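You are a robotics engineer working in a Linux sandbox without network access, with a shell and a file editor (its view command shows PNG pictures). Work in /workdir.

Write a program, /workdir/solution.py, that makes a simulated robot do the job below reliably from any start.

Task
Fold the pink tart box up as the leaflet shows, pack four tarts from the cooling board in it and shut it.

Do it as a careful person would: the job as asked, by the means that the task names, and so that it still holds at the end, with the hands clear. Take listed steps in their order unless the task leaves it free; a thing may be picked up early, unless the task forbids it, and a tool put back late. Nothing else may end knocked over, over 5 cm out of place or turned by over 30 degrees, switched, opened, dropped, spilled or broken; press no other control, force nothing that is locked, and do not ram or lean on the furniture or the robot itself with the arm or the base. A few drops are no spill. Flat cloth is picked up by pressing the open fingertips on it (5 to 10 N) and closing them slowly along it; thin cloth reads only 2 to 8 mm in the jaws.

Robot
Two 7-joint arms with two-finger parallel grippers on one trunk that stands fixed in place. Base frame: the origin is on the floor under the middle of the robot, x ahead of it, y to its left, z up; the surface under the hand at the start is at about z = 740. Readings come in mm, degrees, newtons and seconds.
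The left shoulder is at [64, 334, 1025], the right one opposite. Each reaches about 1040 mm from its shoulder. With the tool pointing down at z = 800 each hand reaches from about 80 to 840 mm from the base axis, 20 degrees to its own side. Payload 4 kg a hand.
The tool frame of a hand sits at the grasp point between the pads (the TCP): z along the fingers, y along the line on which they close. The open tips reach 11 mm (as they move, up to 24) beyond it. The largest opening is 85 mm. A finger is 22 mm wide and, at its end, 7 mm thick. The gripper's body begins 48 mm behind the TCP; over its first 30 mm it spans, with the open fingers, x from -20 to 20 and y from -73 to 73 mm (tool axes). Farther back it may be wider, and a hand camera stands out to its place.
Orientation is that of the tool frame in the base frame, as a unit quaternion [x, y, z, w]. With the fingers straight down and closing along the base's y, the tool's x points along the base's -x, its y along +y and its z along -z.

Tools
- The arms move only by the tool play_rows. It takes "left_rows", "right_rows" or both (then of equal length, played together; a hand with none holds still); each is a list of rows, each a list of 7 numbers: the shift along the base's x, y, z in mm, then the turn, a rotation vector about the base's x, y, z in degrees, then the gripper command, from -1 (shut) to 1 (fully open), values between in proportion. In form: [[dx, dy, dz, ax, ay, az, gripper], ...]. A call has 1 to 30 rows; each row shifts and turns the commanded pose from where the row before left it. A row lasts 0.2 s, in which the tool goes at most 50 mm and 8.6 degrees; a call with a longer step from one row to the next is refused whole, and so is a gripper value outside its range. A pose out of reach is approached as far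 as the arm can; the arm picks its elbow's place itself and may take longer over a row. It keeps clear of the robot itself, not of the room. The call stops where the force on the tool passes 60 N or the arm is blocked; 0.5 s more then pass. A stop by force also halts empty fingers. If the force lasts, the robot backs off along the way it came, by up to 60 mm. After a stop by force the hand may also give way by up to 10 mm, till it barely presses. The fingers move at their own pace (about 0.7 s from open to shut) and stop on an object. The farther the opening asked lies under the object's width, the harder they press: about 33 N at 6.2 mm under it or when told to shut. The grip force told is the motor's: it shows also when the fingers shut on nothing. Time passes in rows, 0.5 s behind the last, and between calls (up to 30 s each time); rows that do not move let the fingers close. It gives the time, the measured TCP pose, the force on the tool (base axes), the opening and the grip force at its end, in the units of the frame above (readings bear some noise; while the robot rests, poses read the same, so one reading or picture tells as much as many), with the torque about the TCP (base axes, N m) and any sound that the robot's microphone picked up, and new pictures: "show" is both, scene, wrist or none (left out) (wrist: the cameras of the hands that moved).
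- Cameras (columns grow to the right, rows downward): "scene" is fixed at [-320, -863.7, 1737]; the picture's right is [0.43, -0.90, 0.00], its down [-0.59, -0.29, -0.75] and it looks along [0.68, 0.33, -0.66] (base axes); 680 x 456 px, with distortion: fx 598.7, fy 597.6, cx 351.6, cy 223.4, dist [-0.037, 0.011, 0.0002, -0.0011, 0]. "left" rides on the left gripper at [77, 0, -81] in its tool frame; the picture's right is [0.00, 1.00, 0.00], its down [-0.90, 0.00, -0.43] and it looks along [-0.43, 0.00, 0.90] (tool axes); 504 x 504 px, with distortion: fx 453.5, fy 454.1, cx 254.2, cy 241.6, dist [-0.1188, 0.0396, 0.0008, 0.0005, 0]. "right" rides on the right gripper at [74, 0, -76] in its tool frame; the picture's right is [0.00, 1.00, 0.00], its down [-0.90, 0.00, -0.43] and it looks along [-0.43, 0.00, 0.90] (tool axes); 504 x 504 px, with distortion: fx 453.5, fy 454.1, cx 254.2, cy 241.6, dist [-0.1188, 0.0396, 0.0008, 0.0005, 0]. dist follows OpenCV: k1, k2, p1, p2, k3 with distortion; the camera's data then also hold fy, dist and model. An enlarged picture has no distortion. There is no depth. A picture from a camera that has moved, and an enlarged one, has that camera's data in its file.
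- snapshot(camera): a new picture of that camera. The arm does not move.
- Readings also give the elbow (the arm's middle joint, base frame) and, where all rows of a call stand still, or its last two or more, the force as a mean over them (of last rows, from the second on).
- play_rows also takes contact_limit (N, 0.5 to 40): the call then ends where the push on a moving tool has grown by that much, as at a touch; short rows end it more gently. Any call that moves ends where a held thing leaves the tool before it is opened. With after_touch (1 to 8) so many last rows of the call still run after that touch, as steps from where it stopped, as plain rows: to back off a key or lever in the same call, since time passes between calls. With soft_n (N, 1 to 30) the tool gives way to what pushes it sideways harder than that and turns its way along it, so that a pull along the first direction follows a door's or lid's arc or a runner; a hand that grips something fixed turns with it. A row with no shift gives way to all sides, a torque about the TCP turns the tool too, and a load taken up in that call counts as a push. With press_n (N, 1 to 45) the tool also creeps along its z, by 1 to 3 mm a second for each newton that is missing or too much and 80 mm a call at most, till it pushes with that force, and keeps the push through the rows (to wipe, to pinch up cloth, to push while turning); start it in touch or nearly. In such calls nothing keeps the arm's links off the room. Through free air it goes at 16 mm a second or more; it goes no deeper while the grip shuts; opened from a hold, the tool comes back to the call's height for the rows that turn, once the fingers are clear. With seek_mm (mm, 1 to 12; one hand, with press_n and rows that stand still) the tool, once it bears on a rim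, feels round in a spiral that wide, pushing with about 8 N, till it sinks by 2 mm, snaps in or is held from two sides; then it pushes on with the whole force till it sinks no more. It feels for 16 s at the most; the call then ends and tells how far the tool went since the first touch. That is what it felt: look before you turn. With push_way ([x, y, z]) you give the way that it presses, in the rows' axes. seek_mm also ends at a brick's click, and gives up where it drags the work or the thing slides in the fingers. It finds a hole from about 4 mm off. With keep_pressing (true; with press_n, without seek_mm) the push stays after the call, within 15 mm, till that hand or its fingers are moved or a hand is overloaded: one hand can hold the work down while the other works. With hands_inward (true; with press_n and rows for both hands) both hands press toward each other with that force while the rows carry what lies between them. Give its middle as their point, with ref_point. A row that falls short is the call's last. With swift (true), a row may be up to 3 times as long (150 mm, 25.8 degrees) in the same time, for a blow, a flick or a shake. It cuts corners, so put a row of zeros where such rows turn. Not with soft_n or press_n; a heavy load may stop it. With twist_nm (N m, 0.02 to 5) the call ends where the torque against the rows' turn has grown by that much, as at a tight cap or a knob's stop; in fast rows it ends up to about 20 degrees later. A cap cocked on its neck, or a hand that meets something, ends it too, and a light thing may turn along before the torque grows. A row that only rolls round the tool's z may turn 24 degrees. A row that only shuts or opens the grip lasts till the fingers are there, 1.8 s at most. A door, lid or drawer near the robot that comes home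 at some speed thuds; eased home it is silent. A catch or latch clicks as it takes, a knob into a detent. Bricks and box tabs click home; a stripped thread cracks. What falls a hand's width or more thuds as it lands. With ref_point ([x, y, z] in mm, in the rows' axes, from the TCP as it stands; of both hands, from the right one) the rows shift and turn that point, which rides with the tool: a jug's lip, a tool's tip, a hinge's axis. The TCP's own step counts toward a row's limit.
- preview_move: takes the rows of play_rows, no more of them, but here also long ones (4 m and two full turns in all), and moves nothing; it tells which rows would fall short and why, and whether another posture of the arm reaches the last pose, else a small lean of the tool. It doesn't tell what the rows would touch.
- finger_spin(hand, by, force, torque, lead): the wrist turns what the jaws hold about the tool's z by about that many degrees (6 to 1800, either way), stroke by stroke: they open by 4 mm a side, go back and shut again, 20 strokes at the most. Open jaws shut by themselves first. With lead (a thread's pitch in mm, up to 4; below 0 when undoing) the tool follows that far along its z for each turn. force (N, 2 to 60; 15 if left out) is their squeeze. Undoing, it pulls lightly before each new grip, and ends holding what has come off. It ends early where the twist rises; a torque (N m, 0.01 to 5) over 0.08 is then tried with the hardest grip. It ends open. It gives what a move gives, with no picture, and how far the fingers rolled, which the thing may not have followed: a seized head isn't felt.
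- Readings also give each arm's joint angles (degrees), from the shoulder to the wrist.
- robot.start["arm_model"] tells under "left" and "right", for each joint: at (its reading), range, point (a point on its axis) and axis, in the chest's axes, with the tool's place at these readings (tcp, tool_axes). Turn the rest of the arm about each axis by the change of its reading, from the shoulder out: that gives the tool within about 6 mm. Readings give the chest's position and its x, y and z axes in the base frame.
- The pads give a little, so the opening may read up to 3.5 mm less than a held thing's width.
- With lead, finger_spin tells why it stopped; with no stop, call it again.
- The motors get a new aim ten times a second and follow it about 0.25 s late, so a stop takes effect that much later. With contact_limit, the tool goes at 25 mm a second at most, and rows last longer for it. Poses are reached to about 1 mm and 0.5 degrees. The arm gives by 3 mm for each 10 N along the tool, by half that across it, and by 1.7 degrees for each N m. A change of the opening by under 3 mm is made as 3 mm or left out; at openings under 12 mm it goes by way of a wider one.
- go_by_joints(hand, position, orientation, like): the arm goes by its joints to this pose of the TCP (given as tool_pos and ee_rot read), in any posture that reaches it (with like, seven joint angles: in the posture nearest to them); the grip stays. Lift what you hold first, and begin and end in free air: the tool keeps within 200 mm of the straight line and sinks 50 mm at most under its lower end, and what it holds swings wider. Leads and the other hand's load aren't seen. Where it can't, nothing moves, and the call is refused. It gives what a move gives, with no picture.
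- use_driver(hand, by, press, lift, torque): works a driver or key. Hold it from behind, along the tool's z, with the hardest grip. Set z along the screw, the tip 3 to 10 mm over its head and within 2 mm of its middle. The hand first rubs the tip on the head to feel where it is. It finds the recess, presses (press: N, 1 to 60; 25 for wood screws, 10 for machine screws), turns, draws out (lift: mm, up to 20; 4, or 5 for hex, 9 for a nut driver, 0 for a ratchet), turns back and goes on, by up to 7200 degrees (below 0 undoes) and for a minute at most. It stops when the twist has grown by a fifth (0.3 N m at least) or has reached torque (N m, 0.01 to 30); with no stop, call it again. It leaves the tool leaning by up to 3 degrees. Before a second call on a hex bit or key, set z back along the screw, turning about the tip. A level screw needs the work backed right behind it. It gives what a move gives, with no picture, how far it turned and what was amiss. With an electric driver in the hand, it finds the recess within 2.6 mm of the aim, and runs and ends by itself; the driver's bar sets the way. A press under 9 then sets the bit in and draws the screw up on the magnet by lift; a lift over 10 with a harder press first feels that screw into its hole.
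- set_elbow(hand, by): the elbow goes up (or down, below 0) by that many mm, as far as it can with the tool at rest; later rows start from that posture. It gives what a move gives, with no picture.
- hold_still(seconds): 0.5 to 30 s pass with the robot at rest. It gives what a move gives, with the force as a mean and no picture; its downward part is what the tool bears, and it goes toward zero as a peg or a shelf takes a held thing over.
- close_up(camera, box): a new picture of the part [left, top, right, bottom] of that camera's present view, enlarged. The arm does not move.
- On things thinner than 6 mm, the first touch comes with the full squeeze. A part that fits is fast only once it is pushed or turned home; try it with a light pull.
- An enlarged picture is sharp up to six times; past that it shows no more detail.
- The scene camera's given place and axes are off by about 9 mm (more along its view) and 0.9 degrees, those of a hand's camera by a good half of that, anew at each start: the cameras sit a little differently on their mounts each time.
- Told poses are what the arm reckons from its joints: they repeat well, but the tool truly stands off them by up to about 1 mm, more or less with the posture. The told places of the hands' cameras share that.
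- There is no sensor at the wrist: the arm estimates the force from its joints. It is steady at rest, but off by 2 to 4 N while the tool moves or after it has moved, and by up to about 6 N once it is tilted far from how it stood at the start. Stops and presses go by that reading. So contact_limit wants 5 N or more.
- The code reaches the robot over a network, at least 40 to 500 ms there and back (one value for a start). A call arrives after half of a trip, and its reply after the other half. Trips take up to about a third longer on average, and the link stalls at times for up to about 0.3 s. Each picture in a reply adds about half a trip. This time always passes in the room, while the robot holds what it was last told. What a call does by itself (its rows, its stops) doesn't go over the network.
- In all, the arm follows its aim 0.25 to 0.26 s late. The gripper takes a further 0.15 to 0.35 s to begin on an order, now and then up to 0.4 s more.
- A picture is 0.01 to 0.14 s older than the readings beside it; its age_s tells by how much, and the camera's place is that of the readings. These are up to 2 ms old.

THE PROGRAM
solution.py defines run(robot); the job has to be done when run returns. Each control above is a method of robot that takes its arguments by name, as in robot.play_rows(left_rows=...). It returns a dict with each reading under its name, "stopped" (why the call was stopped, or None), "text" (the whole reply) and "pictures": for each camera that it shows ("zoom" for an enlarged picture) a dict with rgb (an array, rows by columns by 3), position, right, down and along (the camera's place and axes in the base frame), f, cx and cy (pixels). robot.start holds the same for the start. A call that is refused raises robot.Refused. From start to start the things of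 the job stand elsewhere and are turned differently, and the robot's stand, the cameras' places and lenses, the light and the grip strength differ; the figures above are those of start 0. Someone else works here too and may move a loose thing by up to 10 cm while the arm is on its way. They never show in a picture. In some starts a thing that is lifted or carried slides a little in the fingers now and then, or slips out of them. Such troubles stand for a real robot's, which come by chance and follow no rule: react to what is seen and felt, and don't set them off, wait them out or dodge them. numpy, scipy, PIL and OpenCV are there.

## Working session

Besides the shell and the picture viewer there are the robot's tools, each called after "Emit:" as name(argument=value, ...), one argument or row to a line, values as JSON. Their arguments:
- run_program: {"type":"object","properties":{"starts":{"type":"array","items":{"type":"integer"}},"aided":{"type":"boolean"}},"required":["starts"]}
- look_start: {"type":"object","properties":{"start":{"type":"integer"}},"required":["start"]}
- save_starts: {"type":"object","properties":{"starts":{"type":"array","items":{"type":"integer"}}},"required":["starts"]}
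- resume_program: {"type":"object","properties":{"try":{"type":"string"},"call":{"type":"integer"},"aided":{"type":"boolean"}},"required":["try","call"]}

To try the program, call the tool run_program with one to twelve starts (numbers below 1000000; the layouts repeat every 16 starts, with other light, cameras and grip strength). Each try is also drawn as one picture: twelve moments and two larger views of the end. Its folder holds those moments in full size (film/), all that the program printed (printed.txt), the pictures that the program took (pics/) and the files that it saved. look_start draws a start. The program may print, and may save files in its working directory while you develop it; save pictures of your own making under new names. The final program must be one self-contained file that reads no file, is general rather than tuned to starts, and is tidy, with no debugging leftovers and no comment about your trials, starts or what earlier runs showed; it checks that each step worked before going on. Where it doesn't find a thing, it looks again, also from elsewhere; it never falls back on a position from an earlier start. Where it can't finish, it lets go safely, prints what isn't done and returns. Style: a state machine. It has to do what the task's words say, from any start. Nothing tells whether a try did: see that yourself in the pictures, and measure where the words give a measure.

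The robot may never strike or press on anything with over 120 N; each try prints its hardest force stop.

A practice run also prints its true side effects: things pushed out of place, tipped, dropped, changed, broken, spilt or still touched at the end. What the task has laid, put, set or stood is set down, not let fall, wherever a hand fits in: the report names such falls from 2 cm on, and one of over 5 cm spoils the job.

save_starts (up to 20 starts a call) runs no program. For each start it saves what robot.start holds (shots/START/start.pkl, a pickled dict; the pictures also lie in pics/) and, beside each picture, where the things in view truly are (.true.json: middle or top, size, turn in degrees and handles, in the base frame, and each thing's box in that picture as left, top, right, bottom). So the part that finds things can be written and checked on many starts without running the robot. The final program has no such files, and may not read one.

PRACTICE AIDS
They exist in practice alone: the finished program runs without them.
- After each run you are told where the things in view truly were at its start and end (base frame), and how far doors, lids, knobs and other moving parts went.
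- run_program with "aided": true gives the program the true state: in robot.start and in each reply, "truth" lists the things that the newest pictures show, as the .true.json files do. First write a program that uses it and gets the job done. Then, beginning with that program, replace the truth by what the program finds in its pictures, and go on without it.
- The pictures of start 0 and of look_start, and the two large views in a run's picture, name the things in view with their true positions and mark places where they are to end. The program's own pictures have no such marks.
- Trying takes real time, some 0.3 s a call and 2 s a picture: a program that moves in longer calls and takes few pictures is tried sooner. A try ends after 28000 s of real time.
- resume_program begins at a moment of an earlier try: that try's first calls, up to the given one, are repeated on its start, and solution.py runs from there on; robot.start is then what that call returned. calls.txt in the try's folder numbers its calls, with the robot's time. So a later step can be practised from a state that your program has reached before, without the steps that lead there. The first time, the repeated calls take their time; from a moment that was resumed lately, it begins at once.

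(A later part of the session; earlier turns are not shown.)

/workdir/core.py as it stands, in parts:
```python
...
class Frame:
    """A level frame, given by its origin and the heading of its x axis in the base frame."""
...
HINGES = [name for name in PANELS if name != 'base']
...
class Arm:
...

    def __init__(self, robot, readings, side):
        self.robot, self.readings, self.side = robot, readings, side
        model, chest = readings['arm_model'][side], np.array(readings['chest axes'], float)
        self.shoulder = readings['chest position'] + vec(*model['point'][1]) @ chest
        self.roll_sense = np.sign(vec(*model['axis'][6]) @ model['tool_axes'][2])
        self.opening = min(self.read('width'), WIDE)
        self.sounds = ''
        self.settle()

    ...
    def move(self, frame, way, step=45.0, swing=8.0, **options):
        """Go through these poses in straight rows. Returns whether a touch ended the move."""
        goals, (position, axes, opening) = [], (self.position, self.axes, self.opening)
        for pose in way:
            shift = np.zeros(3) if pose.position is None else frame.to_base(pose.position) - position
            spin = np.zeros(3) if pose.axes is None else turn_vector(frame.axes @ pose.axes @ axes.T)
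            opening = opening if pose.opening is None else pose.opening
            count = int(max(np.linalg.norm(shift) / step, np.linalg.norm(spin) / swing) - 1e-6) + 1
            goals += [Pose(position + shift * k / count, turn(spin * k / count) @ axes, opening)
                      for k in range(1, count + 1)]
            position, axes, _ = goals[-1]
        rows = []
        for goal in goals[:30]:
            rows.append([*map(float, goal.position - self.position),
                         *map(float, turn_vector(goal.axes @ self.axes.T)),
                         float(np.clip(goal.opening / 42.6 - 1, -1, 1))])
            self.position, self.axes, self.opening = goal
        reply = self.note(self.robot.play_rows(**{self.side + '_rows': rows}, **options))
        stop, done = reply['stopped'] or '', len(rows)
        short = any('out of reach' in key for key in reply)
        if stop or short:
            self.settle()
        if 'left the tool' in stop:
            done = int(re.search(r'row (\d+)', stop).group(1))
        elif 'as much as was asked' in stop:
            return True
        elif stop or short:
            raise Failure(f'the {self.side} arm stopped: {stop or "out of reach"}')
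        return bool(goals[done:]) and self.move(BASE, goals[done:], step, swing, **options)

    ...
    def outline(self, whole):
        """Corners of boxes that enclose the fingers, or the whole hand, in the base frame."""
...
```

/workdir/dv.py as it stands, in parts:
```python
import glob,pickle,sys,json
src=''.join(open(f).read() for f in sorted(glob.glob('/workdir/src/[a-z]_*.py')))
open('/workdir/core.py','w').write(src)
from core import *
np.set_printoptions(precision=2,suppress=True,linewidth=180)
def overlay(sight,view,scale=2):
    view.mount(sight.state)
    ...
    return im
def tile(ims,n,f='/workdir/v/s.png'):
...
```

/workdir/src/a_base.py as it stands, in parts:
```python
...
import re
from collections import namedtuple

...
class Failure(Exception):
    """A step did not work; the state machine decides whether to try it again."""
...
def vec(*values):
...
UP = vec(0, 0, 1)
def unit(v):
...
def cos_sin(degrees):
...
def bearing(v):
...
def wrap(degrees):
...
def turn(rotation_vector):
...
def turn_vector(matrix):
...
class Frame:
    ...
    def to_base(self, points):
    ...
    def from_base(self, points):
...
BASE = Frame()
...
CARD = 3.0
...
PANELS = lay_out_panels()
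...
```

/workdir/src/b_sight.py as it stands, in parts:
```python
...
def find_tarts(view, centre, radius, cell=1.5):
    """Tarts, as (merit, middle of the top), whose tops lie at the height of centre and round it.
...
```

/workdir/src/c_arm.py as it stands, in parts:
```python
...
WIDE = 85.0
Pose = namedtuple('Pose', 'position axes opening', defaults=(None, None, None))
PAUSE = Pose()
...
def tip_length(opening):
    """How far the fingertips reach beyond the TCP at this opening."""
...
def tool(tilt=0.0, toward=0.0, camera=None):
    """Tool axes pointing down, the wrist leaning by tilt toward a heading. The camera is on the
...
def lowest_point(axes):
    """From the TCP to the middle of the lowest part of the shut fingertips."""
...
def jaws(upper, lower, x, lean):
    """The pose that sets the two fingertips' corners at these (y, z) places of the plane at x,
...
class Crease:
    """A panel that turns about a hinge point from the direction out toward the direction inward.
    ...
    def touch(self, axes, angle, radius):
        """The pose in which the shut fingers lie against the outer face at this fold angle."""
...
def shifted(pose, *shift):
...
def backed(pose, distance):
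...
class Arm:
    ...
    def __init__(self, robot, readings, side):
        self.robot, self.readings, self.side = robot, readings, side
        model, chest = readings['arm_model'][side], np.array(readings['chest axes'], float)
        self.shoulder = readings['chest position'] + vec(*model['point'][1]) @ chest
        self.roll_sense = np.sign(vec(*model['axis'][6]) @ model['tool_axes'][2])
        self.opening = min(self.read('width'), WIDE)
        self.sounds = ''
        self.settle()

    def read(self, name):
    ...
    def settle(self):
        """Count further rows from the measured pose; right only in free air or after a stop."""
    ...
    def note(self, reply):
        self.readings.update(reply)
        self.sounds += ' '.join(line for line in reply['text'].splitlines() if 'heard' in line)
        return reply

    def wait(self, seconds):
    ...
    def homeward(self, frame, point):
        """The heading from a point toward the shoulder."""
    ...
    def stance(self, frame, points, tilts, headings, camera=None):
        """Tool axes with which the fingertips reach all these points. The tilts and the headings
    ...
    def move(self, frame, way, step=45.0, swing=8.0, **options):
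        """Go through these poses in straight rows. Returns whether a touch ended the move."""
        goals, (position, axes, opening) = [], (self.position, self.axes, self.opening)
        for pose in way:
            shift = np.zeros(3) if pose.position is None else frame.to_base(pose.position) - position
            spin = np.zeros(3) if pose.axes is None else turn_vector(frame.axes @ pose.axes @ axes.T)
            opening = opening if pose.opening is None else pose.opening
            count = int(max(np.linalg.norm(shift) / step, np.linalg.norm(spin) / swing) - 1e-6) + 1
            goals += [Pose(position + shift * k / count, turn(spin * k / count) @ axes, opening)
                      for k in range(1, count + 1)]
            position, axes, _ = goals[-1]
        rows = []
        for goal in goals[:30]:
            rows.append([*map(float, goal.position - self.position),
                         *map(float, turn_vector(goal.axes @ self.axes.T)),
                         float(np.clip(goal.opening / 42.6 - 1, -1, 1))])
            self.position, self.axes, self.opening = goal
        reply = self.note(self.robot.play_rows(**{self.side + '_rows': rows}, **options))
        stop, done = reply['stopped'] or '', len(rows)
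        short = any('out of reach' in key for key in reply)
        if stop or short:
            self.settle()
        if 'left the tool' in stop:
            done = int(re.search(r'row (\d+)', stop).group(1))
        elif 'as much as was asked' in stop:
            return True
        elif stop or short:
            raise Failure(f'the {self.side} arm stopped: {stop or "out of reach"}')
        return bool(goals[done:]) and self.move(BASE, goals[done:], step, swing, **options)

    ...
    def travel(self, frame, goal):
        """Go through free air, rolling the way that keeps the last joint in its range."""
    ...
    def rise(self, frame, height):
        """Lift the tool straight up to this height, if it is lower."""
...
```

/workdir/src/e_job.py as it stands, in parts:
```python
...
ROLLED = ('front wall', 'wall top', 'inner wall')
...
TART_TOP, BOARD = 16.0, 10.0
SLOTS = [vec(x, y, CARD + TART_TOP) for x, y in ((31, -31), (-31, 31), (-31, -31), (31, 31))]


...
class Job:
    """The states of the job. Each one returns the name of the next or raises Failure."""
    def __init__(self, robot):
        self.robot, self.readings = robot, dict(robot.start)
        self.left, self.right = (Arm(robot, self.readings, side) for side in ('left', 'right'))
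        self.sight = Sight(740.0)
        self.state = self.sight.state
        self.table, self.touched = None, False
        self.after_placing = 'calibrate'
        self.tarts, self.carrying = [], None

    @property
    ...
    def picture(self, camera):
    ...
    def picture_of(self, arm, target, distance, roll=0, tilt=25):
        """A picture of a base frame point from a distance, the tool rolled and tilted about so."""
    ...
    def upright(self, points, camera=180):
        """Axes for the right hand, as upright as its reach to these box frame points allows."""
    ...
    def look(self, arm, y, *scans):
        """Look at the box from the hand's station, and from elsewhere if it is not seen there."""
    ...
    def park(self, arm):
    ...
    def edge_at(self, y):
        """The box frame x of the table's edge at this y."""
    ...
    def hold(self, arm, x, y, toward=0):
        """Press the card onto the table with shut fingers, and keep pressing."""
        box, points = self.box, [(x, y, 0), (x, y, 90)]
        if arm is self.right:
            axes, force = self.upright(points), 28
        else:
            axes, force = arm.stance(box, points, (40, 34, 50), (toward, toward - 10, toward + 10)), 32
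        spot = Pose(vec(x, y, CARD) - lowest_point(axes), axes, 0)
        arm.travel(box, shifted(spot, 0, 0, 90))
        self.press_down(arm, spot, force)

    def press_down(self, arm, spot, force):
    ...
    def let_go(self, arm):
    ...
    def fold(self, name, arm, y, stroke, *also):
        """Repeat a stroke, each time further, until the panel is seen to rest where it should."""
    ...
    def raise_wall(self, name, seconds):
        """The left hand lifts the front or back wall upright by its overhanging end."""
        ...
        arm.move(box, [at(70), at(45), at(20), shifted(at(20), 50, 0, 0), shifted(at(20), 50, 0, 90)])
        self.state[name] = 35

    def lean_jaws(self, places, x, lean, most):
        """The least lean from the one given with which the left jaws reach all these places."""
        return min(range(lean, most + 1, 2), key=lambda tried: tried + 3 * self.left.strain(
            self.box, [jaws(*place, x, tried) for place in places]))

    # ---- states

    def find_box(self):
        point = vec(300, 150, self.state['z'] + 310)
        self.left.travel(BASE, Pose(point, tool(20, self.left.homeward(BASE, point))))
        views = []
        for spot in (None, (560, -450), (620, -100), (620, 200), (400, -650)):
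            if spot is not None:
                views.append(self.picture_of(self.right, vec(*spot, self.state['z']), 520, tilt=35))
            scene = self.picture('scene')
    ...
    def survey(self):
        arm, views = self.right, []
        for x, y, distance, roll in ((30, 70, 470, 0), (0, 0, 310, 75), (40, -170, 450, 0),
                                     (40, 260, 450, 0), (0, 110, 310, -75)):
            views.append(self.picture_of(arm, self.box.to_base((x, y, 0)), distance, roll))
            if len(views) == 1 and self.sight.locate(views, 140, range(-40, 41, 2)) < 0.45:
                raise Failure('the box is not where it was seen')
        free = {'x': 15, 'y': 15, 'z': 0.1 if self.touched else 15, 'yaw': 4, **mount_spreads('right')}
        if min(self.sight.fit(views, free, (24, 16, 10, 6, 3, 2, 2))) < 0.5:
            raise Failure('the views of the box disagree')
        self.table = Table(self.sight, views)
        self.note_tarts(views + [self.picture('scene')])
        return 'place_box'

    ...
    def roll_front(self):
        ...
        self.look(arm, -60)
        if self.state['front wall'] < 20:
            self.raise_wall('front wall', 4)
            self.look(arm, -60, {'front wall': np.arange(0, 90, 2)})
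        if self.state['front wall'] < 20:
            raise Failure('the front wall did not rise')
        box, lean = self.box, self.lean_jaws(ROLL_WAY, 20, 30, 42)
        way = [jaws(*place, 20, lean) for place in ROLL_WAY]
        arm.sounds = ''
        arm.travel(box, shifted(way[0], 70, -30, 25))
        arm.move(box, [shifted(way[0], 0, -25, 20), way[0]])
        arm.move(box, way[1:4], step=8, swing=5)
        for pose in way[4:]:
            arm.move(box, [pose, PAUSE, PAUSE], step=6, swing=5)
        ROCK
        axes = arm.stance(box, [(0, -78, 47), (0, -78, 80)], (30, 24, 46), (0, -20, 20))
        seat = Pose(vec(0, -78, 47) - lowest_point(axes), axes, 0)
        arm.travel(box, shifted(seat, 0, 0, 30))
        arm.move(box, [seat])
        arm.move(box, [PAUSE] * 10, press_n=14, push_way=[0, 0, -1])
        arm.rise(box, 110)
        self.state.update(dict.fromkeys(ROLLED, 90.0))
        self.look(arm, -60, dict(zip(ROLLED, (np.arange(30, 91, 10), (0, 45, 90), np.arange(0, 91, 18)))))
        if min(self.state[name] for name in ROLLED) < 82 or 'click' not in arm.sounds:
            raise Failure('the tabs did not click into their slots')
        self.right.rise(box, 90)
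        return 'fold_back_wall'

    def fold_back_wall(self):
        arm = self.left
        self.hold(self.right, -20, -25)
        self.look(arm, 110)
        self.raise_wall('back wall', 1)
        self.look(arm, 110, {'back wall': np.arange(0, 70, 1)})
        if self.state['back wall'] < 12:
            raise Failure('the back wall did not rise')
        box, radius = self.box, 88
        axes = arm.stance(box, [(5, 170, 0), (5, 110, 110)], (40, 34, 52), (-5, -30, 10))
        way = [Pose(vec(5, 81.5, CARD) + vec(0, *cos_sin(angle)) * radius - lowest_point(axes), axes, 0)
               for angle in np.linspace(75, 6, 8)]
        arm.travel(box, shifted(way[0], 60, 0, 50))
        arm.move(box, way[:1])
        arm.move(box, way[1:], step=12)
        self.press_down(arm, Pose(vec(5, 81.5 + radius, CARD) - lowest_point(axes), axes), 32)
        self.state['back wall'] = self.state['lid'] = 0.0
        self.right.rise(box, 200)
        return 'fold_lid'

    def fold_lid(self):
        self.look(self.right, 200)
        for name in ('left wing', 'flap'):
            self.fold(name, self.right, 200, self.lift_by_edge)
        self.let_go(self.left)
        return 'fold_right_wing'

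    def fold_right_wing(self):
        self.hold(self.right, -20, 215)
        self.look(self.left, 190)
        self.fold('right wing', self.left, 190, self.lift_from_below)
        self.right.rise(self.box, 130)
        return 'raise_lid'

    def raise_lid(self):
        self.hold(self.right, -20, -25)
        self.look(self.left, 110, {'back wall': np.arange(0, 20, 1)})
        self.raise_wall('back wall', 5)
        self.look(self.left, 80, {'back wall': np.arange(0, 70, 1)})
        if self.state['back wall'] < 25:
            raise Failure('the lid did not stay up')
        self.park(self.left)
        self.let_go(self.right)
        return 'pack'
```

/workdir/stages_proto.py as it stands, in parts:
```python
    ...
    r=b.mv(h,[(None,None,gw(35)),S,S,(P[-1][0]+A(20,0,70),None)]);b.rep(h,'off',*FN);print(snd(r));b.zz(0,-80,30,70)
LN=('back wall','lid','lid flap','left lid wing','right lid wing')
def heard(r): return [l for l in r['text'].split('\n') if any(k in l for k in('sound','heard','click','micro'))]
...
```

View /workdir/v/top.png

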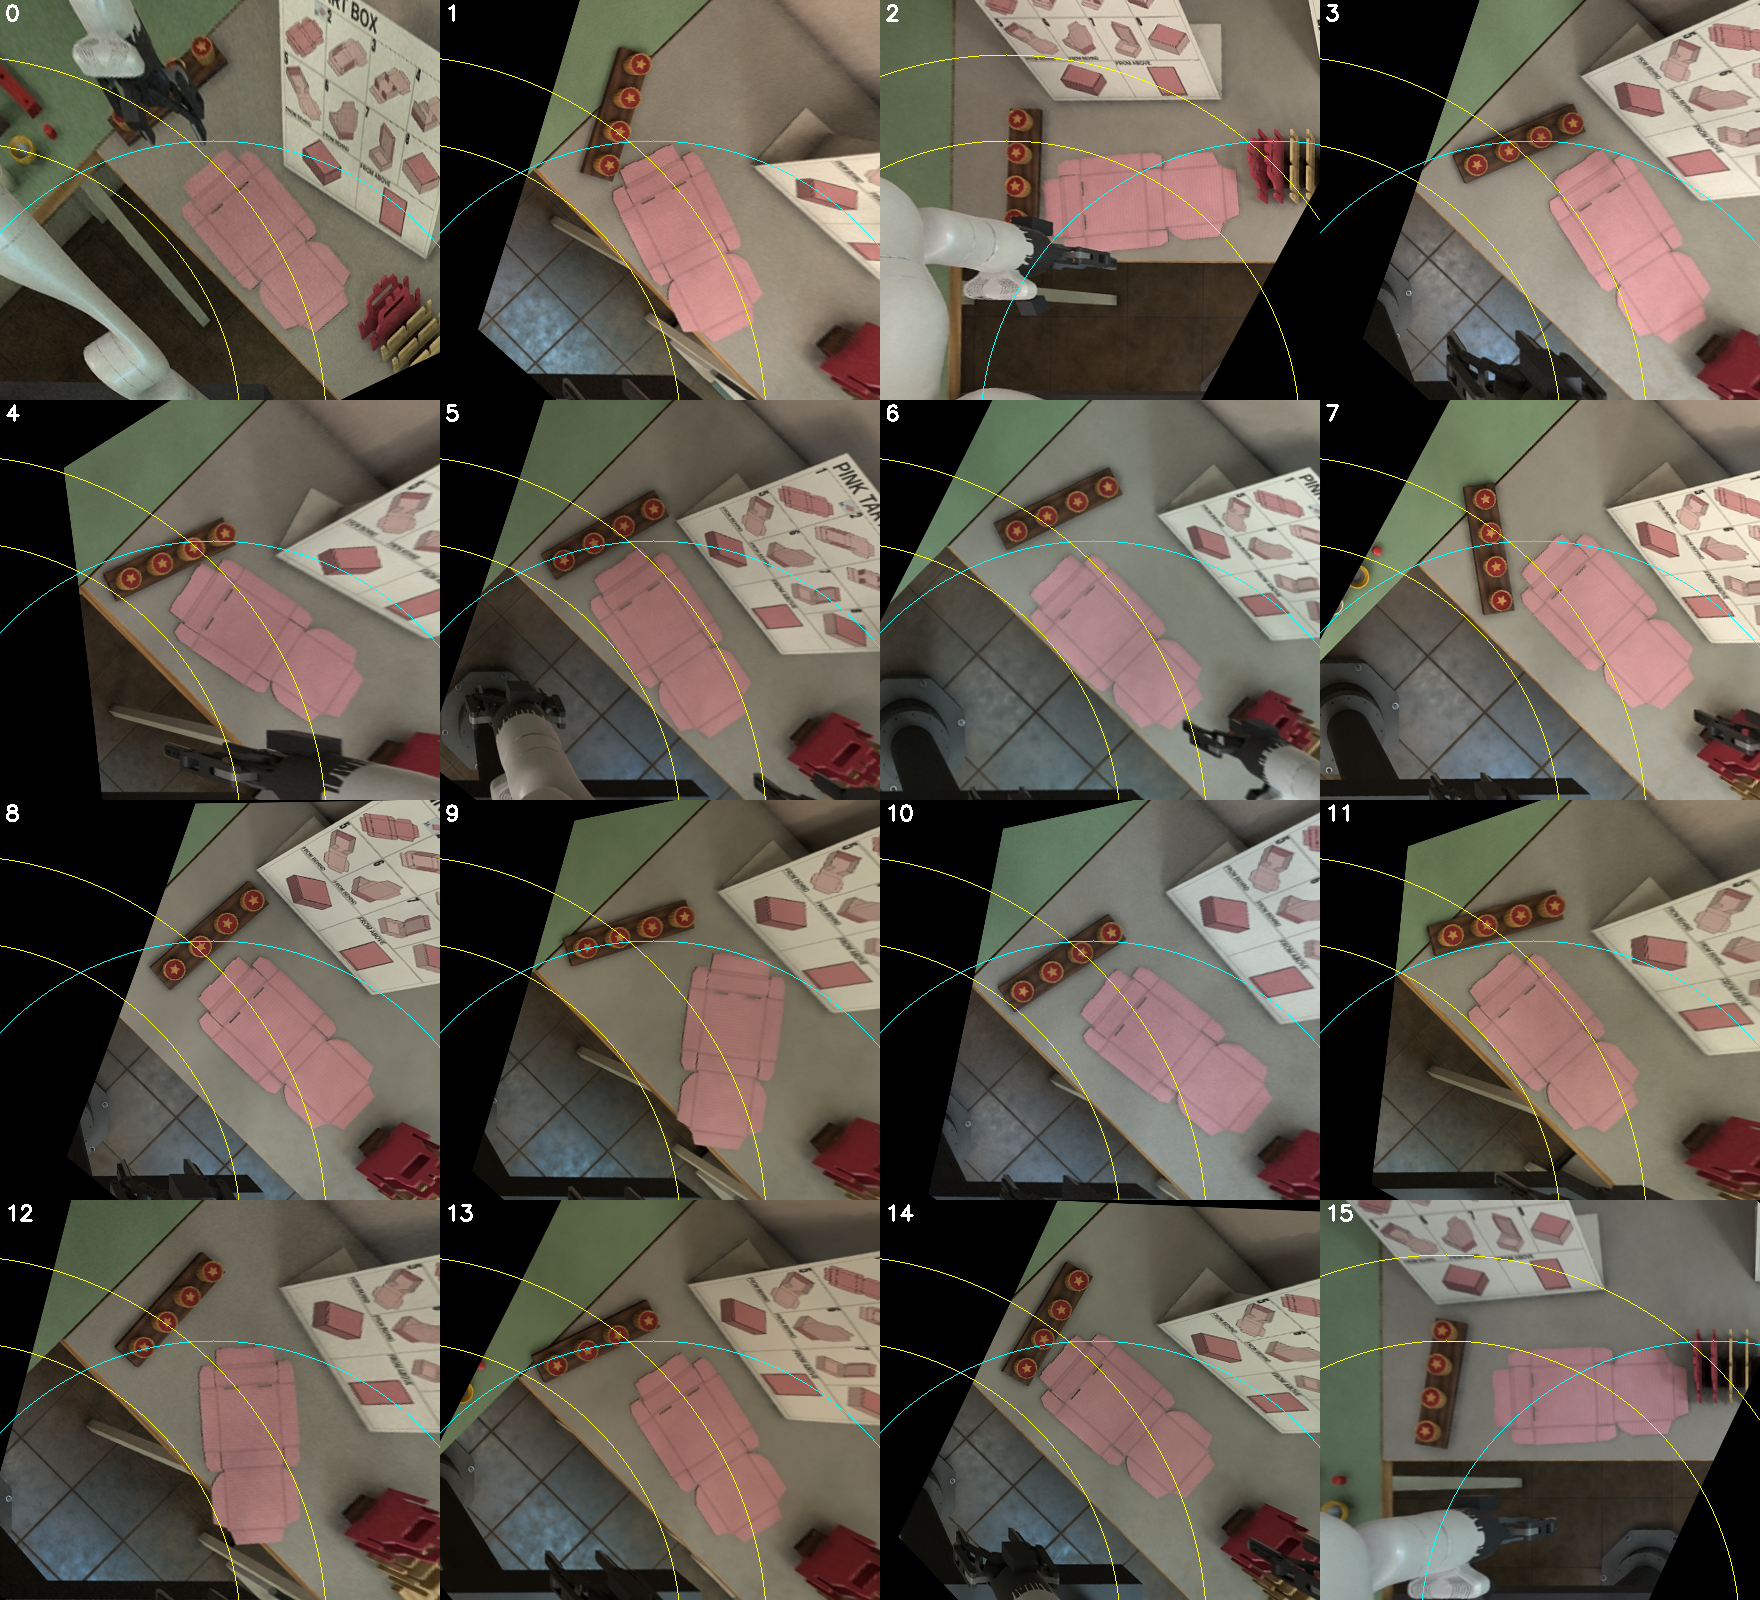

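```bash
cd /workdir; python - <<'E'
import re
s=open('src/e_job.py').read()
s=s.replace("""        ROCK
""","""        arm.move(box, [shifted(way[-1], 0, -3, 0)._replace(opening=0)] + [PAUSE] * 3)
        for rock, width in ((6, 18), (10, 14), (4, 10), (0, 10)):
            pose = jaws(vec(-84, 8) + vec(*cos_sin(rock)) * width, (-84, 8), 20, lean)
            arm.move(box, [pose._replace(opening=0)] + [PAUSE] * 3, step=3, swing=2)
        arm.move(box, [Pose(opening=35), PAUSE, PAUSE, shifted(pose, 20, 0, 70)._replace(opening=35)])
""")
s=s.replace("""        if min(self.state[name] for name in ROLLED) < 82 or 'click' not in arm.sounds:
            raise Failure('the tabs did not click into their slots')
""","""        if self.state['front wall'] < 84:
            raise Failure('the tabs did not catch in their slots')
""")
s=s.replace("""        self.state.update(dict.fromkeys(ROLLED, 90.0))
        self.look(arm, -60, dict(zip(ROLLED, (np.arange(30, 91, 10), (0, 45, 90), np.arange(0, 91, 18)))))
""","""        self.state.update(zip(ROLLED, (90.0, 84.0, 96.0)))
        self.look(arm, -60, dict(zip(ROLLED, (np.arange(30, 91, 10), (0, 42, 84), np.arange(0, 97, 24)))))
""")
s=s.replace("        arm.sounds = ''\n","")
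s=s.replace("""        self.note_tarts(views + [self.picture('scene')])
""","")
s=s.replace("""        self.tarts, self.carrying = [], None
""","""        self.board, self.tarts, self.slot, self.carrier = None, [], None, None
""")
old=s[s.index("    def fold_back_wall(self):"):s.index("    def fold_right_wing(self):")]
new='''    def fold_back_wall(self):
        self.hold(self.right, -20, -25)
        self.look(self.left, 110)
        self.raise_wall('back wall', 1)
        self.look(self.left, 110, {'back wall': np.arange(0, 70, 1)})
        if self.state['back wall'] < 12:
            raise Failure('the back wall did not rise')
        return 'fold_lid'

    def fold_lid(self):
        self.hold(self.right, -20, -25)
        arm, box, radius = self.left, self.box, 88
        axes = arm.stance(box, [(5, 170, 0), (5, 110, 110)], (40, 34, 52), (-5, -30, 10))
        way = [Pose(vec(5, 81.5, CARD) + vec(0, *cos_sin(angle)) * radius - lowest_point(axes), axes, 0)
               for angle in np.linspace(75, 0, 11)]
        arm.travel(box, shifted(way[0], 60, 0, 50))
        arm.move(box, way[:1])
        arm.move(box, way[1:-1], step=12)
        self.press_down(arm, way[-1], 32)
        self.state['back wall'] = self.state['lid'] = 0.0
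        self.right.rise(box, 200)
        self.look(self.right, 200)
        for name in ('left wing', 'flap'):
            self.fold(name, self.right, 200, self.lift_by_edge)
        self.let_go(arm)
        return 'fold_right_wing'

'''
s=s.replace(old,new)
s=s.replace("""        box, points = self.box, [(x, y, 0), (x, y, 90)]
        if arm is self.right:
            axes, force = self.upright(points), 28
        else:
            axes, force = arm.stance(box, points, (40, 34, 50), (toward, toward - 10, toward + 10)), 32
        spot = Pose(vec(x, y, CARD) - lowest_point(axes), axes, 0)
        arm.travel(box, shifted(spot, 0, 0, 90))
        self.press_down(arm, spot, force)
""","""        if arm.holding == (x, y):
            return
        points = [(x, y, 0), (x, y, 90)]
        if arm is self.right:
            axes, force = self.upright(points), 28
        else:
            headings = toward, toward - 10, toward + 10
            axes, force = arm.stance(self.box, points, (40, 34, 50), headings), 32
        spot = Pose(vec(x, y, CARD) - lowest_point(axes), axes, 0)
        arm.travel(self.box, shifted(spot, 0, 0, 90))
        self.press_down(arm, spot, force)
        arm.holding = x, y
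""")
s=s.replace("        return 'pack'\n","        return 'check_box'\n")
s+='''
    def check_box(self):
        """See which places in the box are filled, and choose the next one."""
        view = self.look(self.right, 0)
        inside = [self.box.from_base(top)
                  for _, top in find_tarts(view, self.box.to_base((0, 0, CARD + TART_TOP)), 60)]
        inside = [top for top in inside if np.abs(top[:2]).max() < 62]
        if len(inside) >= 4:
            return 'shut_lid'
        free = [slot for slot in SLOTS if all(np.linalg.norm(slot - top) > 51 for top in inside)]
        if not free:
            raise Failure('the tarts in the box leave no room for the next')
        self.slot = free[0]
        return 'find_tart'

    def find_tart(self):
        """Choose a tart. The nearest is kept for the last place, where the tool cannot lean."""
        level = UP * (BOARD + TART_TOP)
        middle = self.box.origin + level

        def outside(view):
            tops = [top for _, top in find_tarts(view, middle, 600, 2.0)]
            return [top for top in tops if np.abs(self.box.from_base(top)[:2]).max() > 95]

        def guesses():
            if self.board is not None:
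                yield self.board
            self.park(self.right)
            yield from outside(self.picture('scene'))[:2]
            yield from self.box.to_base(level + [(-40, -300, 0), (-220, -260, 0), (-220, -60, 0)])

        for guess in guesses():
            tops = outside(self.picture_of(self.right, guess, 420, tilt=20))
            if tops:
                tops.sort(key=lambda top: self.grasp(top)[0])
                self.board, self.tart = np.mean(tops, 0), tops[min(1, len(tops) - 1)]
                return 'pick_tart'
        raise Failure('no tart was found')

    def pick_tart(self):
        _, arm, tilt, toward = self.grasp(self.tart)
        self.park(self.left if arm is self.right else self.right)
        axes, top, rays = tool(tilt, toward), self.tart, []
        for side in (-55, 0):
            pose = backed(self.tart_pose(top, axes, 70), 80)
            arm.travel(BASE, shifted(pose, *(axes[:, 1] * side + UP * 25)))
            view = self.picture(arm.side)
            seen = [found for _, found in find_tarts(view, top, 45)]
            if not seen:
                raise Failure('the tart is no longer there')
            top = min(seen, key=lambda found: np.linalg.norm(found - top))
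            rays.append((view.eye, unit(top - view.eye)))
        top, gap = nearest_to(rays)
        if gap > 2.5 or not -4 < top[2] - self.state['z'] - TART_TOP < BOARD + 5:
            raise Failure('the tart moved while it was looked at')
        pose = self.tart_pose(top, axes, 70)
        arm.move(BASE, [shifted(pose, 0, 0, 30)])
        if arm.move(BASE, [pose, PAUSE], contact_limit=7):
            raise Failure('the fingers came down on something')
        self.carrier = arm
        arm.move(BASE, [Pose(opening=TART_GRIP), PAUSE, PAUSE])
        self.in_hand = (top - pose.position) @ axes
        self.carry(Pose(vec(*top[:2], self.state['z'] + LOW_CARRY), axes), step=10)
        self.see_held_tart()
        return 'place_tart'

    def place_tart(self):
        arm, box, slot = self.carrier, self.box, self.slot
        here = arm.pose(box)
        top = here.position + here.axes @ self.in_hand
        lean = 45 if slot[0] * slot[1] > 0 else bearing(-slot)
        axes = turn(UP * wrap(lean + 180 - bearing(here.axes[:, 0]))) @ here.axes
        shares = np.linspace(0, 1, 200)
        line = top + shares[:, None] * (slot - top)
        gate = line[np.argmax(np.abs(line[:, :2]).max(1) < 118)]
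        spin = turn_vector(axes @ here.axes.T)
        self.carry(Pose(box.to_base((*gate[:2], LOW_CARRY)), box.axes @ turn(spin / 2) @ here.axes))
        self.see_held_tart()
        self.carry(Pose(box.to_base((*gate[:2], HIGH_CARRY)), box.axes @ turn(spin / 2) @ here.axes),
                   Pose(box.to_base((*slot[:2], HIGH_CARRY)), box.axes @ axes))
        self.see_held_tart()
        self.carry(Pose(box.to_base(slot + UP * 25), box.axes @ axes))
        self.carry(Pose(box.to_base(slot + UP), box.axes @ axes), step=6)
        arm.move(box, [Pose(opening=58), PAUSE, PAUSE])
        self.carrier = None
        arm.rise(box, 130)
        if arm is self.left:
            self.park(arm)
        return 'check_box'

    def shut_lid(self):
        left, right, box = self.left, self.right, self.box
        self.park(right)
        places = (-60, 29), (-96, 29)
        pinch = jaws(*places, 44, self.lean_jaws([places], 44, 55, 61))
        left.travel(box, backed(pinch, 60))
        left.move(box, [pinch, Pose(opening=0), PAUSE])
        if not 5 < left.read('width') < 16:
            raise Failure('the front wall is not between the fingers')
        axes, back, lid = tool(20, 90, 180), self.state['back wall'], self.state['lid']

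        def pushing(back, lid):
            out = vec(0, *cos_sin(back))
            hinge = vec(-35, 81.5, CARD / 2) + out * PANELS['back wall'].length
            crease = Crease(hinge, out, (0, -out[2], out[1]), 155)
            return crease.touch(axes, lid, np.interp(lid, (0, 60), (135, 105)))._replace(opening=0)

        right.travel(box, shifted(pushing(back - 8, lid), 0, 20, 130))
        right.move(box, [shifted(pushing(back - 8, lid), 0, 20, 0)])
        right.move(box, [pushing(angle, lid) for angle in np.linspace(back, 90, 12)], step=20)
        right.move(box, [pushing(90, angle) for angle in np.linspace(min(lid, 50), 50, 10)], step=15)
        left.move(box, [Pose(opening=24), PAUSE, PAUSE, backed(pinch, 80)._replace(opening=24)])
        right.move(box, [pushing(90, angle) for angle in (55, 59, 63)], step=10)
        self.state.update({'back wall': 90.0, 'lid': 60.0})
        lean = self.lean_jaws([straddling(62, 16), straddling(81.5, -9), pressing(90, 8)], 35, 35, 47)
        first = jaws(*straddling(62, 16), 35, lean)
        left.travel(box, backed(first, 60))
        left.move(box, [backed(first, 10)])
        left.move(box, [first], step=8)
        prop = tool(15, 90)
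        prop = Pose(vec(0, 84.5, 28) - prop @ vec(11, 0, tip_length(WIDE)), prop, WIDE)
        right.move(box, [shifted(pushing(90, 63), 0, 25, 40), Pose(prop.position + (-35, 45, 110))])
        right.travel(box, shifted(prop, 0, 45, 80))
        right.move(box, [shifted(prop, 0, 20, 0)])
        right.move(box, [prop], step=8)
        left.move(box, [jaws(*straddling(*at), 35, lean) for at in ((62, 4), (65, -9))] + [PAUSE], step=5)
        left.move(box, [jaws(*straddling(at, -9), 35, lean) for at in (70, 74, 78, 81.5)] + [PAUSE], step=6)
        left.move(box, [jaws(*pressing(*at), 35, lean) for at in ((81.5, -5), (82, 8))] + [PAUSE],
                  step=6, swing=5)
        for angle in (86, 90):
            left.move(box, [jaws(*pressing(angle, 8), 35, lean), PAUSE, PAUSE], step=6)
        left.wait(5)
        left.rise(box, 110)
        right.move(box, [shifted(prop, 0, 25, 0), shifted(prop, 0, 25, 170)])
        self.state.update({'back wall': 88.0, 'lid': 91.0, 'flap': 86.0})
        return 'stow_box'

    def stow_box(self):
        """Check that the lid stays shut, and push the box wholly onto the table."""
        arm = self.left
        self.park(self.right)
        for _ in range(4):
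            self.look(arm, 0, {'back wall': np.arange(40, 93, 4), 'lid': np.arange(0, 97, 4)})
            if self.state['back wall'] < 82 or self.state['back wall'] + self.state['lid'] < 176:
                raise Failure('the lid is not shut')
            box, lack = self.box, 90 - min(self.edge_at(-84), self.edge_at(84))
            if lack < 9:
                return 'done'
            y = np.clip(self.edge_at(-84) - self.edge_at(84), -30, 30)
            axes = arm.stance(box, [(78 - lack, y, 23), (110, y, 80)], (50, 46, 56), (0, -15, 15))
            wall = Crease((76.4, y, CARD / 2), (1, 0, 0), UP, 44).touch(axes, 90, 23)._replace(opening=0)
            arm.travel(box, shifted(wall, 25, 0, 60))
            arm.move(box, [shifted(wall, 12, 0, 0)])
            arm.move(box, [shifted(wall, -lack, 0, 0), PAUSE], step=6)
            arm.move(box, [shifted(wall, 15 - lack, 0, 0), shifted(wall, 25 - lack, 0, 70)])
            self.state['x'], self.state['y'], _ = box.to_base((-lack, 0, 0))
        raise Failure('the box could not be pushed back from the edge')

    # ---- the machine

    def recover(self):
        """Set down what is held and take both hands out of the work."""
        if self.carrier is not None:
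            arm, self.carrier = self.carrier, None
            top = arm.pose(self.box)
            drop = (top.position + top.axes @ self.in_hand)[2] - TART_TOP
            arm.move(self.box, [shifted(Pose(top.position), 0, 0, -drop)], contact_limit=5)
            arm.move(self.box, [Pose(opening=58), PAUSE, PAUSE])
        for arm in (self.left, self.right):
            arm.settle()
            if 3 < arm.read('width') < 25:
                arm.move(BASE, [Pose(opening=32), PAUSE])
            if arm.pose(self.box).position[2] < 120:
                arm.move(BASE, [backed(Pose(arm.position, arm.axes), 45)], step=15)
            arm.rise(self.box, 200)

    def run(self, state='find_box'):
        failures = Counter()
        while state != 'done':
            try:
                state = self.step(state)
            except (Failure, self.robot.Refused) as failure:
                print(f'{state}: {failure}')
                failures[state] += 1
                self.recover()
                if failures[state] > 2:
                    print('Not done')
                    return
                state = AGAIN.get(state, state)
        self.park(self.left)

    def step(self, state):
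        return getattr(self, state)()


def run(robot):
    Job(robot).run()
'''
s=s.replace('''    # ---- states
''','''    # ---- tarts

    @staticmethod
    def tart_pose(top, axes, opening=None):
        """The pose that has the fingertips round a tart, low on its wall."""
        share = np.degrees(np.arccos(min(-axes[2, 2], 1))) / 45
        grip = vec(-3 * share, 0, tip_length(50) - 10.5 + 2.5 * share)
        return Pose(top - UP * 0.5 - axes @ grip, axes, opening)

    def grasp(self, top):
        """The hand that reaches a tart with the least tilt: (effort, arm, tilt, heading)."""
        options = []
        for arm, tilt in itertools.product((self.right, self.left), range(0, 55, 2)):
            toward = arm.homeward(BASE, top)
            pose = self.tart_pose(top, tool(tilt, toward))
            strain = arm.strain(BASE, [pose, shifted(pose, 0, 0, 40)], 705)
            effort = tilt + strain + 2 * (arm is self.left) + np.linalg.norm(top - arm.shoulder) / 200
            options.append((effort, arm, tilt, toward))
        return min(options, key=lambda option: option[0])

    def carry(self, *way, step=20):
        """Move the held tart's top through these base frame places with the tool in these axes."""
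        poses = [Pose(place - axes @ self.in_hand, axes) for place, axes, _ in way]
        self.carrier.move(BASE, poses + [PAUSE], step, swing=6)

    def see_held_tart(self):
        arm = self.carrier
        position, axes, _ = arm.pose()
        top = position + axes @ self.in_hand
        seen = [found for _, found in find_tarts(self.picture(arm.side), top, 12, 1.0)
                if np.linalg.norm(found - top) < 14]
        if not seen:
            self.carrier = None
            raise Failure('the tart is not in the fingers')
        self.in_hand = (seen[0] - position) @ axes

    # ---- states
''')
s=s.replace("""SLOTS = [vec(x, y, CARD + TART_TOP) for x, y in ((31, -31), (-31, 31), (-31, -31), (31, 31))]
""","""TART_GRIP, LOW_CARRY, HIGH_CARRY = 47.0, 34 + TART_TOP, 52 + TART_TOP
SLOTS = [vec(x, y, CARD + TART_TOP) for x, y in ((32, -32), (-32, 32), (-32, -32), (32, 32))]
AGAIN = {'survey': 'find_box', 'find_tart': 'check_box', 'pick_tart': 'check_box',
         'place_tart': 'check_box', 'stow_box': 'shut_lid'}


def nearest_to(rays):
    \"\"\"The point nearest to these (eye, direction) rays, and by how much it misses them.\"\"\"
    across = [np.eye(3) - np.outer(way, way) for _, way in rays]
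    point = np.linalg.solve(sum(across), sum(part @ eye for part, (eye, _) in zip(across, rays)))
    return point, max(np.linalg.norm(part @ (point - eye)) for part, (eye, _) in zip(across, rays))


def lid_front(lid):
    \"\"\"With the back wall upright, as (y, z): the front end of the lid's outer face, the lid's
    direction and its inward normal.\"\"\"
    along, inward = vec(*cos_sin(90 + lid)), vec(*cos_sin(180 + lid))
    return vec(81.5, 44.7) + along * PANELS['lid'].length - inward * CARD / 2, along, inward


def straddling(lid, ahead):
    \"\"\"Fingertip places astride the lid's front fold: one on the lid, one against the flap.\"\"\"
    front, along, inward = lid_front(lid)
    return front + along * (ahead - 37.5), front + along * ahead + inward * 19


def pressing(lid, rise):
    \"\"\"Fingertip places with one tip on the lid and the other lifted clear in front.\"\"\"
    on_lid = straddling(lid, -9)[0]
    return on_lid, on_lid + vec(*cos_sin(180 - rise)) * 42
""")
s=s.replace("self.board, self.tarts, self.slot, self.carrier = None, [], None, None","self.board = self.tart = self.slot = self.carrier = self.in_hand = None")
open('src/e_job.py','w').write(s)
s=open('src/c_arm.py').read()
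s=s.replace("        self.sounds = ''\n","        self.holding = None\n")
s=s.replace("""        self.sounds += ' '.join(line for line in reply['text'].splitlines() if 'heard' in line)
""","")
s=s.replace("""        goals, (position, axes, opening) = [], (self.position, self.axes, self.opening)
""","""        self.holding = None
        goals, (position, axes, opening) = [], (self.position, self.axes, self.opening)
""")
open('src/c_arm.py','w').write(s)
s=open('src/a_base.py').read()
s=s.replace("from collections import namedtuple","from collections import Counter, namedtuple")
open('src/a_base.py','w').write(s)
E
head -20 runs/044_start4/calls.txt; ls runs/044_start4; cat runs/040*/calls.txt | tail -5; python - <<'E'
import pickle
d=pickle.load(open('/workdir/runs/044_start4/views.pkl','rb'))
print(d[0][2].keys())
print([ (k) for k in d[0][3]])
E
```

```text
1 0.1 s snapshot
2 4.6 s play_rows
3 5.6 s play_rows
4 11.0 s play_rows
5 12.4 s play_rows
6 13.8 s play_rows
7 14.6 s play_rows
8 14.7 s snapshot
9 16.4 s play_rows
10 17.2 s play_rows
11 17.3 s snapshot
12 19.0 s play_rows
13 19.8 s play_rows
14 19.9 s snapshot
15 22.0 s play_rows
16 22.8 s play_rows
17 22.9 s snapshot
18 24.6 s play_rows
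19 25.4 s play_rows
20 25.5 s snapshot
calls.txt
film
film.png
log.txt
pics
printed.txt
solution.py
views.pkl
223 404.0 s play_rows
224 405.8 s play_rows
225 405.9 s close_up
226 426.5 s hold_still
227 426.6 s close_up
dict_keys(['stopped', 'text', 'clock', 'left_tool_pos', 'left_ee_rot', 'left_force', 'left_torque', 'left_width', 'left_finger_force', 'left_joint angles', 'left_elbow', 'right_tool_pos', 'right_ee_rot', 'right_force', 'right_torque', 'right_width', 'right_finger_force', 'right_joint angles', 'right_elbow', "right joints allow a turn about the tool's z of", 'chest position', 'chest axes', 'truth', 'pictures', 'arm_model', 'left_mean force', 'right_mean force', 'taken'])
['pink tart box', 'tart', 'pink tart box inside', 'pink tart box left side', 'pink tart box left back ear', 'pink tart box back wall', 'pink tart box left front ear', 'pink tart box left lid wing', 'pink tart box front wall', 'pink tart box lid', 'pink tart box wall top', 'pink tart box right side', 'pink tart box inner wall', 'pink tart box right front ear', 'pink tart box right back ear']
```

```bash
cd /workdir; cat > devrun.py <<'E'
import sys,pickle,time,traceback,json
sys.path.insert(0,'/workdir')
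import dv
from core import *
import core
TN={'flap':'lid flap','left wing':'left lid wing','right wing':'right lid wing'}
SH={'front wall':'FW','wall top':'WT','inner wall':'IW','back wall':'BW','lid':'LID','flap':'FL','left side':'LS','right side':'RS','left back ear':'LBE','right back ear':'RBE','left front ear':'LFE','right front ear':'RFE','left wing':'LW','right wing':'RW'}
class Done(BaseException): pass
class Proxy:
    def __init__(s,robot,n=0,start=None):
        s.r=robot;s.n=n;s.Refused=robot.Refused;s.start={**(start or {}),**robot.start};s.truth={};s.tarts=[];s.job=None
        s.f=open('log.txt','a');s.take(robot.start);s.clock=s.start['clock']
    def take(s,r):
        for t in r.get('truth') or []: s.truth[t['name']]=t
        ts=[t for t in r.get('truth') or [] if t['name']=='tart']
        if ts: s.tarts=ts
    def log(s,*a):
        print(*a,file=s.f,flush=True)
    def tbox(s):
        t=s.truth.get('pink tart box')
        return t and Frame((*t['centre'][:2],740),t['yaw'])
    def tang(s,n): return s.truth.get('pink tart box '+TN.get(n,n),{}).get('now')
    def angles(s):
        return ' '.join(f'{SH[n]}{s.tang(n):.0f}' for n in HINGES if s.tang(n) is not None and abs(s.tang(n))>1.5)
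    def __getattr__(s,name):
        def call(**k):
            fr=sys._getframe(1);names=[]
            while fr and len(names)<3:
                if fr.f_code.co_filename.endswith('core.py') and fr.f_code.co_name not in('move','note','step','run','picture'): names.append(f'{fr.f_code.co_name}:{fr.f_lineno}')
                fr=fr.f_back
            t0=time.time()
            try: r=getattr(s.r,name)(**k)
            except s.Refused as e:
                s.log('REFUSED',name,names,e);raise
            s.n+=1;s.take(r);s.clock=r.get('clock',s.clock)
            line=f'{s.n} t{s.clock:.0f} {"<".join(names)}'
            if name=='snapshot': line+=' snap '+k['camera']
            B=s.job.box
            for h in('left','right'):
                if h+'_rows' in k or (name=='hold_still' and np.linalg.norm(r[h+'_force'])>5):
                    p=vec(*r[h+'_tool_pos']);R=Rotation.from_quat(r[h+'_ee_rot']).as_matrix()
                    line+=f' {h[0].upper()}{len(k.get(h+"_rows",[]))} tip{np.round(B.from_base(p+R[:,2]*tip_length(min(r[h+"_width"],85))),1).tolist()} F{np.round(vec(*r[h+"_force"])@B.axes,1).tolist()} w{r[h+"_width"]} j7={r[h+"_joint angles"][6]:.0f}'
            T=s.tbox()
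            if T: line+=f' | box{np.round(B.from_base(T.origin)[:2],1).tolist()} {wrap(T.yaw-B.yaw):.1f} {s.angles()}'
            if r.get('stopped'): line+=' STOP '+r['stopped'][:80]
            line+=''.join(' !'+l[:100] for l in r.get('text','').splitlines() if 'heard' in l or 'out of reach' in l)
            s.log(line)
            return r
        return call
class Dev(Job):
    stop_at=None;quiet=False
    def errs(s):
        p=s.robot;T=p.tbox()
        if not T: return ' '.join(f'{SH[n]}{s.state[n]:.0f}' for n in HINGES if abs(s.state[n])>1.5)
        return f'err{np.round(s.box.from_base(T.origin),1).tolist()} {wrap(T.yaw-s.box.yaw):.1f} '+' '.join(f'{SH[n]}{s.state[n]:.0f}/{p.tang(n) if p.tang(n) is None else round(p.tang(n))}' for n in HINGES if abs(s.state[n]-(p.tang(n) or 0))>2.5)
    def picture(s,camera):
        v=super().picture(camera)
        p=s.robot
        pickle.dump(dict(camera=camera,picture=v.picture,hidden=[c for a in (s.left,s.right) for c in a.outline(whole=a.side!=camera)],state=dict(s.state),truth=dict(p.truth),tarts=p.tarts),open(f'view_{p.n:04d}.pkl','wb'))
        return v
    def track(s,view,*scans):
        t=time.process_time();ok=super().track(view,*scans)
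        s.robot.log('   track',ok,f'{time.process_time()-t:.1f}s',s.errs(),'| est',' '.join(f'{SH[n]}{s.state[n]:.0f}' for r in scans for n in r))
        return ok
    def dump(s,state):
        d={k:v for k,v in s.__dict__.items() if k not in('robot','left','right','readings','sight','carrier')}
        d['arms']={a.side:{k:v for k,v in a.__dict__.items() if k not in('robot','readings')} for a in(s.left,s.right)}
        d['carrier']=s.carrier and s.carrier.side;d['readings']={k:v for k,v in s.readings.items() if k!='pictures'};d['next']=state;d['truth']=s.robot.truth
        pickle.dump(d,open(f'state_{s.robot.n:04d}.pkl','wb'))
    def load(s,d):
        d=dict(d)
        for side,a in d.pop('arms').items(): getattr(s,side).__dict__.update(a)
        s.state.update(d.pop('state'));c=d.pop('carrier');s.carrier=c and getattr(s,c);d.pop('readings');s.robot.truth={**d.pop('truth'),**s.robot.truth}
        n=d.pop('next');s.__dict__.update({k:v for k,v in d.items() if k not in('stop_at','quiet')});return n
    def step(s,state):
        s.dump(state)
        edge='' if s.table is None else f'edge {s.edge_at(-130):.0f},{s.edge_at(130):.0f}'
        line=f'== c{s.robot.n} t{s.robot.clock:.0f} {state} {s.errs()} {edge} | {s.robot.angles()}'
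        s.robot.log(line)
        if not s.quiet: print(line[3:])
        if state==s.stop_at: raise Done
        try: return super().step(state)
        except Failure as e:
            s.robot.log('FAILURE',state,e)
            if s.quiet: print(f'c{s.robot.n}',end=' ')
            raise
def go(robot,resume=None,stop_at=None,state=None,quiet=False,patch=None):
    if resume:
        import glob
        d=pickle.load(open(glob.glob(f'/workdir/runs/{resume[0]}*/state_{resume[1]:04d}.pkl')[0],'rb'))
        p=Proxy(robot,resume[1],d['readings']);j=Dev(p);first=j.load(d)
    else:
        p=Proxy(robot);j=Dev(p);first='find_box'
    p.job=j;j.stop_at=stop_at;j.quiet=quiet
    if patch: patch(j)
    t=time.time()
    try: j.run(state or first)
    except Done: pass
    except Exception: print(traceback.format_exc()[-900:])
    print(f'end c{p.n} t{p.clock:.0f} real {time.time()-t:.0f}s',j.errs(),'|',p.angles())
E
cat > solution.py <<'E'
import sys
sys.path.insert(0,'/workdir')
from devrun import go
def run(robot):
    go(robot,stop_at='fold_right_side')
E
python -c "import devrun"
```

```text
(no output)
```

Emit:
run_program(
  starts=[4],
  aided=true,
)

```text
start 4: the program ran to its end; ended at 86 s after 43 calls; force stops 0; side effects: none; picture: runs/045_start4/film.png
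truly, at the start (base frame, mm): pink tart box middle [597.0, -400.0, 741.0], turned 146.0 degrees; tart middle [779.0, -252.0, 759.0], turned -81.0 degrees; pink tart box inside top [596.0, -401.0, 743.0], turned 146.0 degrees; tart middle [815.0, -327.0, 759.0], turned -44.0 degrees; tart middle [743.0, -177.0, 759.0], turned -118.0 degrees; tart middle [707.0, -102.0, 759.0], turned -155.0 degrees; pink tart box lid middle [484.0, -566.0, 741.0], turned to 0.0 degrees (shut 90.0, open 0.0); pink tart box left lid wing middle [556.0, -618.0, 741.0], turned to 0.0 degrees (shut 90.0, open 0.0); pink tart box lid flap middle [431.0, -643.0, 741.0], turned to 0.0 degrees (shut 90.0, open 0.0); pink tart box right lid wing middle [409.0, -519.0, 741.0], turned to 0.0 degrees (shut 90.0, open 0.0); pink tart box back wall middle [539.0, -485.0, 741.0], turned to -0.0 degrees (shut 90.0, open 0.0); pink tart box left back ear middle [621.0, -540.0, 741.0], turned to 0.0 degrees (shut 90.0, open 0.0); pink tart box right back ear middle [459.0, -430.0, 741.0], turned to 0.0 degrees (shut 90.0, open 0.0); crate end middle [287.0, -731.0, 810.0], turned -135.0 degrees; tart box leaflet middle [754.0, -706.0, 873.0], turned -119.0 degrees; pink tart box left side middle [679.0, -455.0, 741.0], turned to 0.0 degrees (shut 90.0, open 0.0)
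truly, at the end (base frame, mm): pink tart box middle [479.0, -284.0, 742.0], turned 135.0 degrees; tart middle [779.0, -252.0, 759.0], turned -81.0 degrees; pink tart box inside top [478.0, -285.0, 743.0], turned 135.0 degrees; tart middle [815.0, -327.0, 759.0], turned -44.0 degrees; tart middle [743.0, -177.0, 759.0], turned -118.0 degrees; tart middle [707.0, -102.0, 759.0], turned -155.0 degrees; pink tart box right front ear middle [484.0, -140.0, 741.0], turned to 0.0 degrees (shut 90.0, open 0.0); pink tart box right side middle [410.0, -215.0, 741.0], turned to -0.0 degrees (shut 90.0, open 0.0); pink tart box front wall middle [552.0, -211.0, 742.0], turned to 0.0 degrees (shut 90.0, open 0.0); pink tart box right back ear middle [338.0, -288.0, 741.0], turned to 0.0 degrees (shut 90.0, open 0.0); pink tart box wall top middle [570.0, -193.0, 742.0], turned to -0.0 degrees (shut 90.0, open 0.0); pink tart box inner wall middle [587.0, -176.0, 742.0], turned to -0.0 degrees (shut 90.0, open 0.0); pink tart box back wall middle [406.0, -357.0, 742.0], turned to -0.0 degrees (shut 90.0, open 0.0); pink tart box lid middle [337.0, -427.0, 742.0], turned to 0.0 degrees (shut 90.0, open 0.0); pink tart box left back ear middle [476.0, -426.0, 742.0], turned to 0.1 degrees (shut 90.0, open 0.0); pink tart box left lid wing middle [398.0, -491.0, 742.0], turned to 0.0 degrees (shut 90.0, open 0.0)
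truly, parts that move: pink tart box lid turns from 90 (shut) to 0 (open) degrees: 0 at the start, 0 to 0 on the way, 0 at the end; pink tart box left lid wing turns from 90 (shut) to 0 (open) degrees: 0 at the start, 0 to 0 on the way, 0 at the end; pink tart box lid flap turns from 90 (shut) to 0 (open) degrees: 0 at the start, 0 to 0 on the way, 0 at the end; pink tart box right lid wing turns from 90 (shut) to 0 (open) degrees: 0 at the start, 0 to 0 on the way, 0 at the end; pink tart box back wall turns from 90 (shut) to 0 (open) degrees: -0 at the start, -0 to -0 on the way, -0 at the end; pink tart box left back ear turns from 90 (shut) to 0 (open) degrees: 0 at the start, 0 to 0.1 on the way, 0.1 at the end; pink tart box right back ear turns from 90 (shut) to 0 (open) degrees: 0 at the start, 0 to 0 on the way, 0 at the end; pink tart box left side turns from 90 (shut) to 0 (open) degrees: 0 at the start, -0.1 to 0 on the way, -0.1 at the end
c0 t0 find_box err[597.0, -400.0, 0.0] 146.0   | 
c2 t5 survey err[-8.1, -19.2, 0.0] -2.0   | 
c12 t24 place_box err[0.1, 0.9, -3.1] 0.2  edge 183,232 | 
c31 t65 calibrate err[-0.0, 2.8, 0.9] 0.1  edge 39,38 | 
c43 t86 fold_right_side err[-0.1, 0.5, 0.9] -0.1  edge 38,39 | 
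end c43 t86 real 62s err[-0.1, 0.5, 0.9] -0.1  |
```

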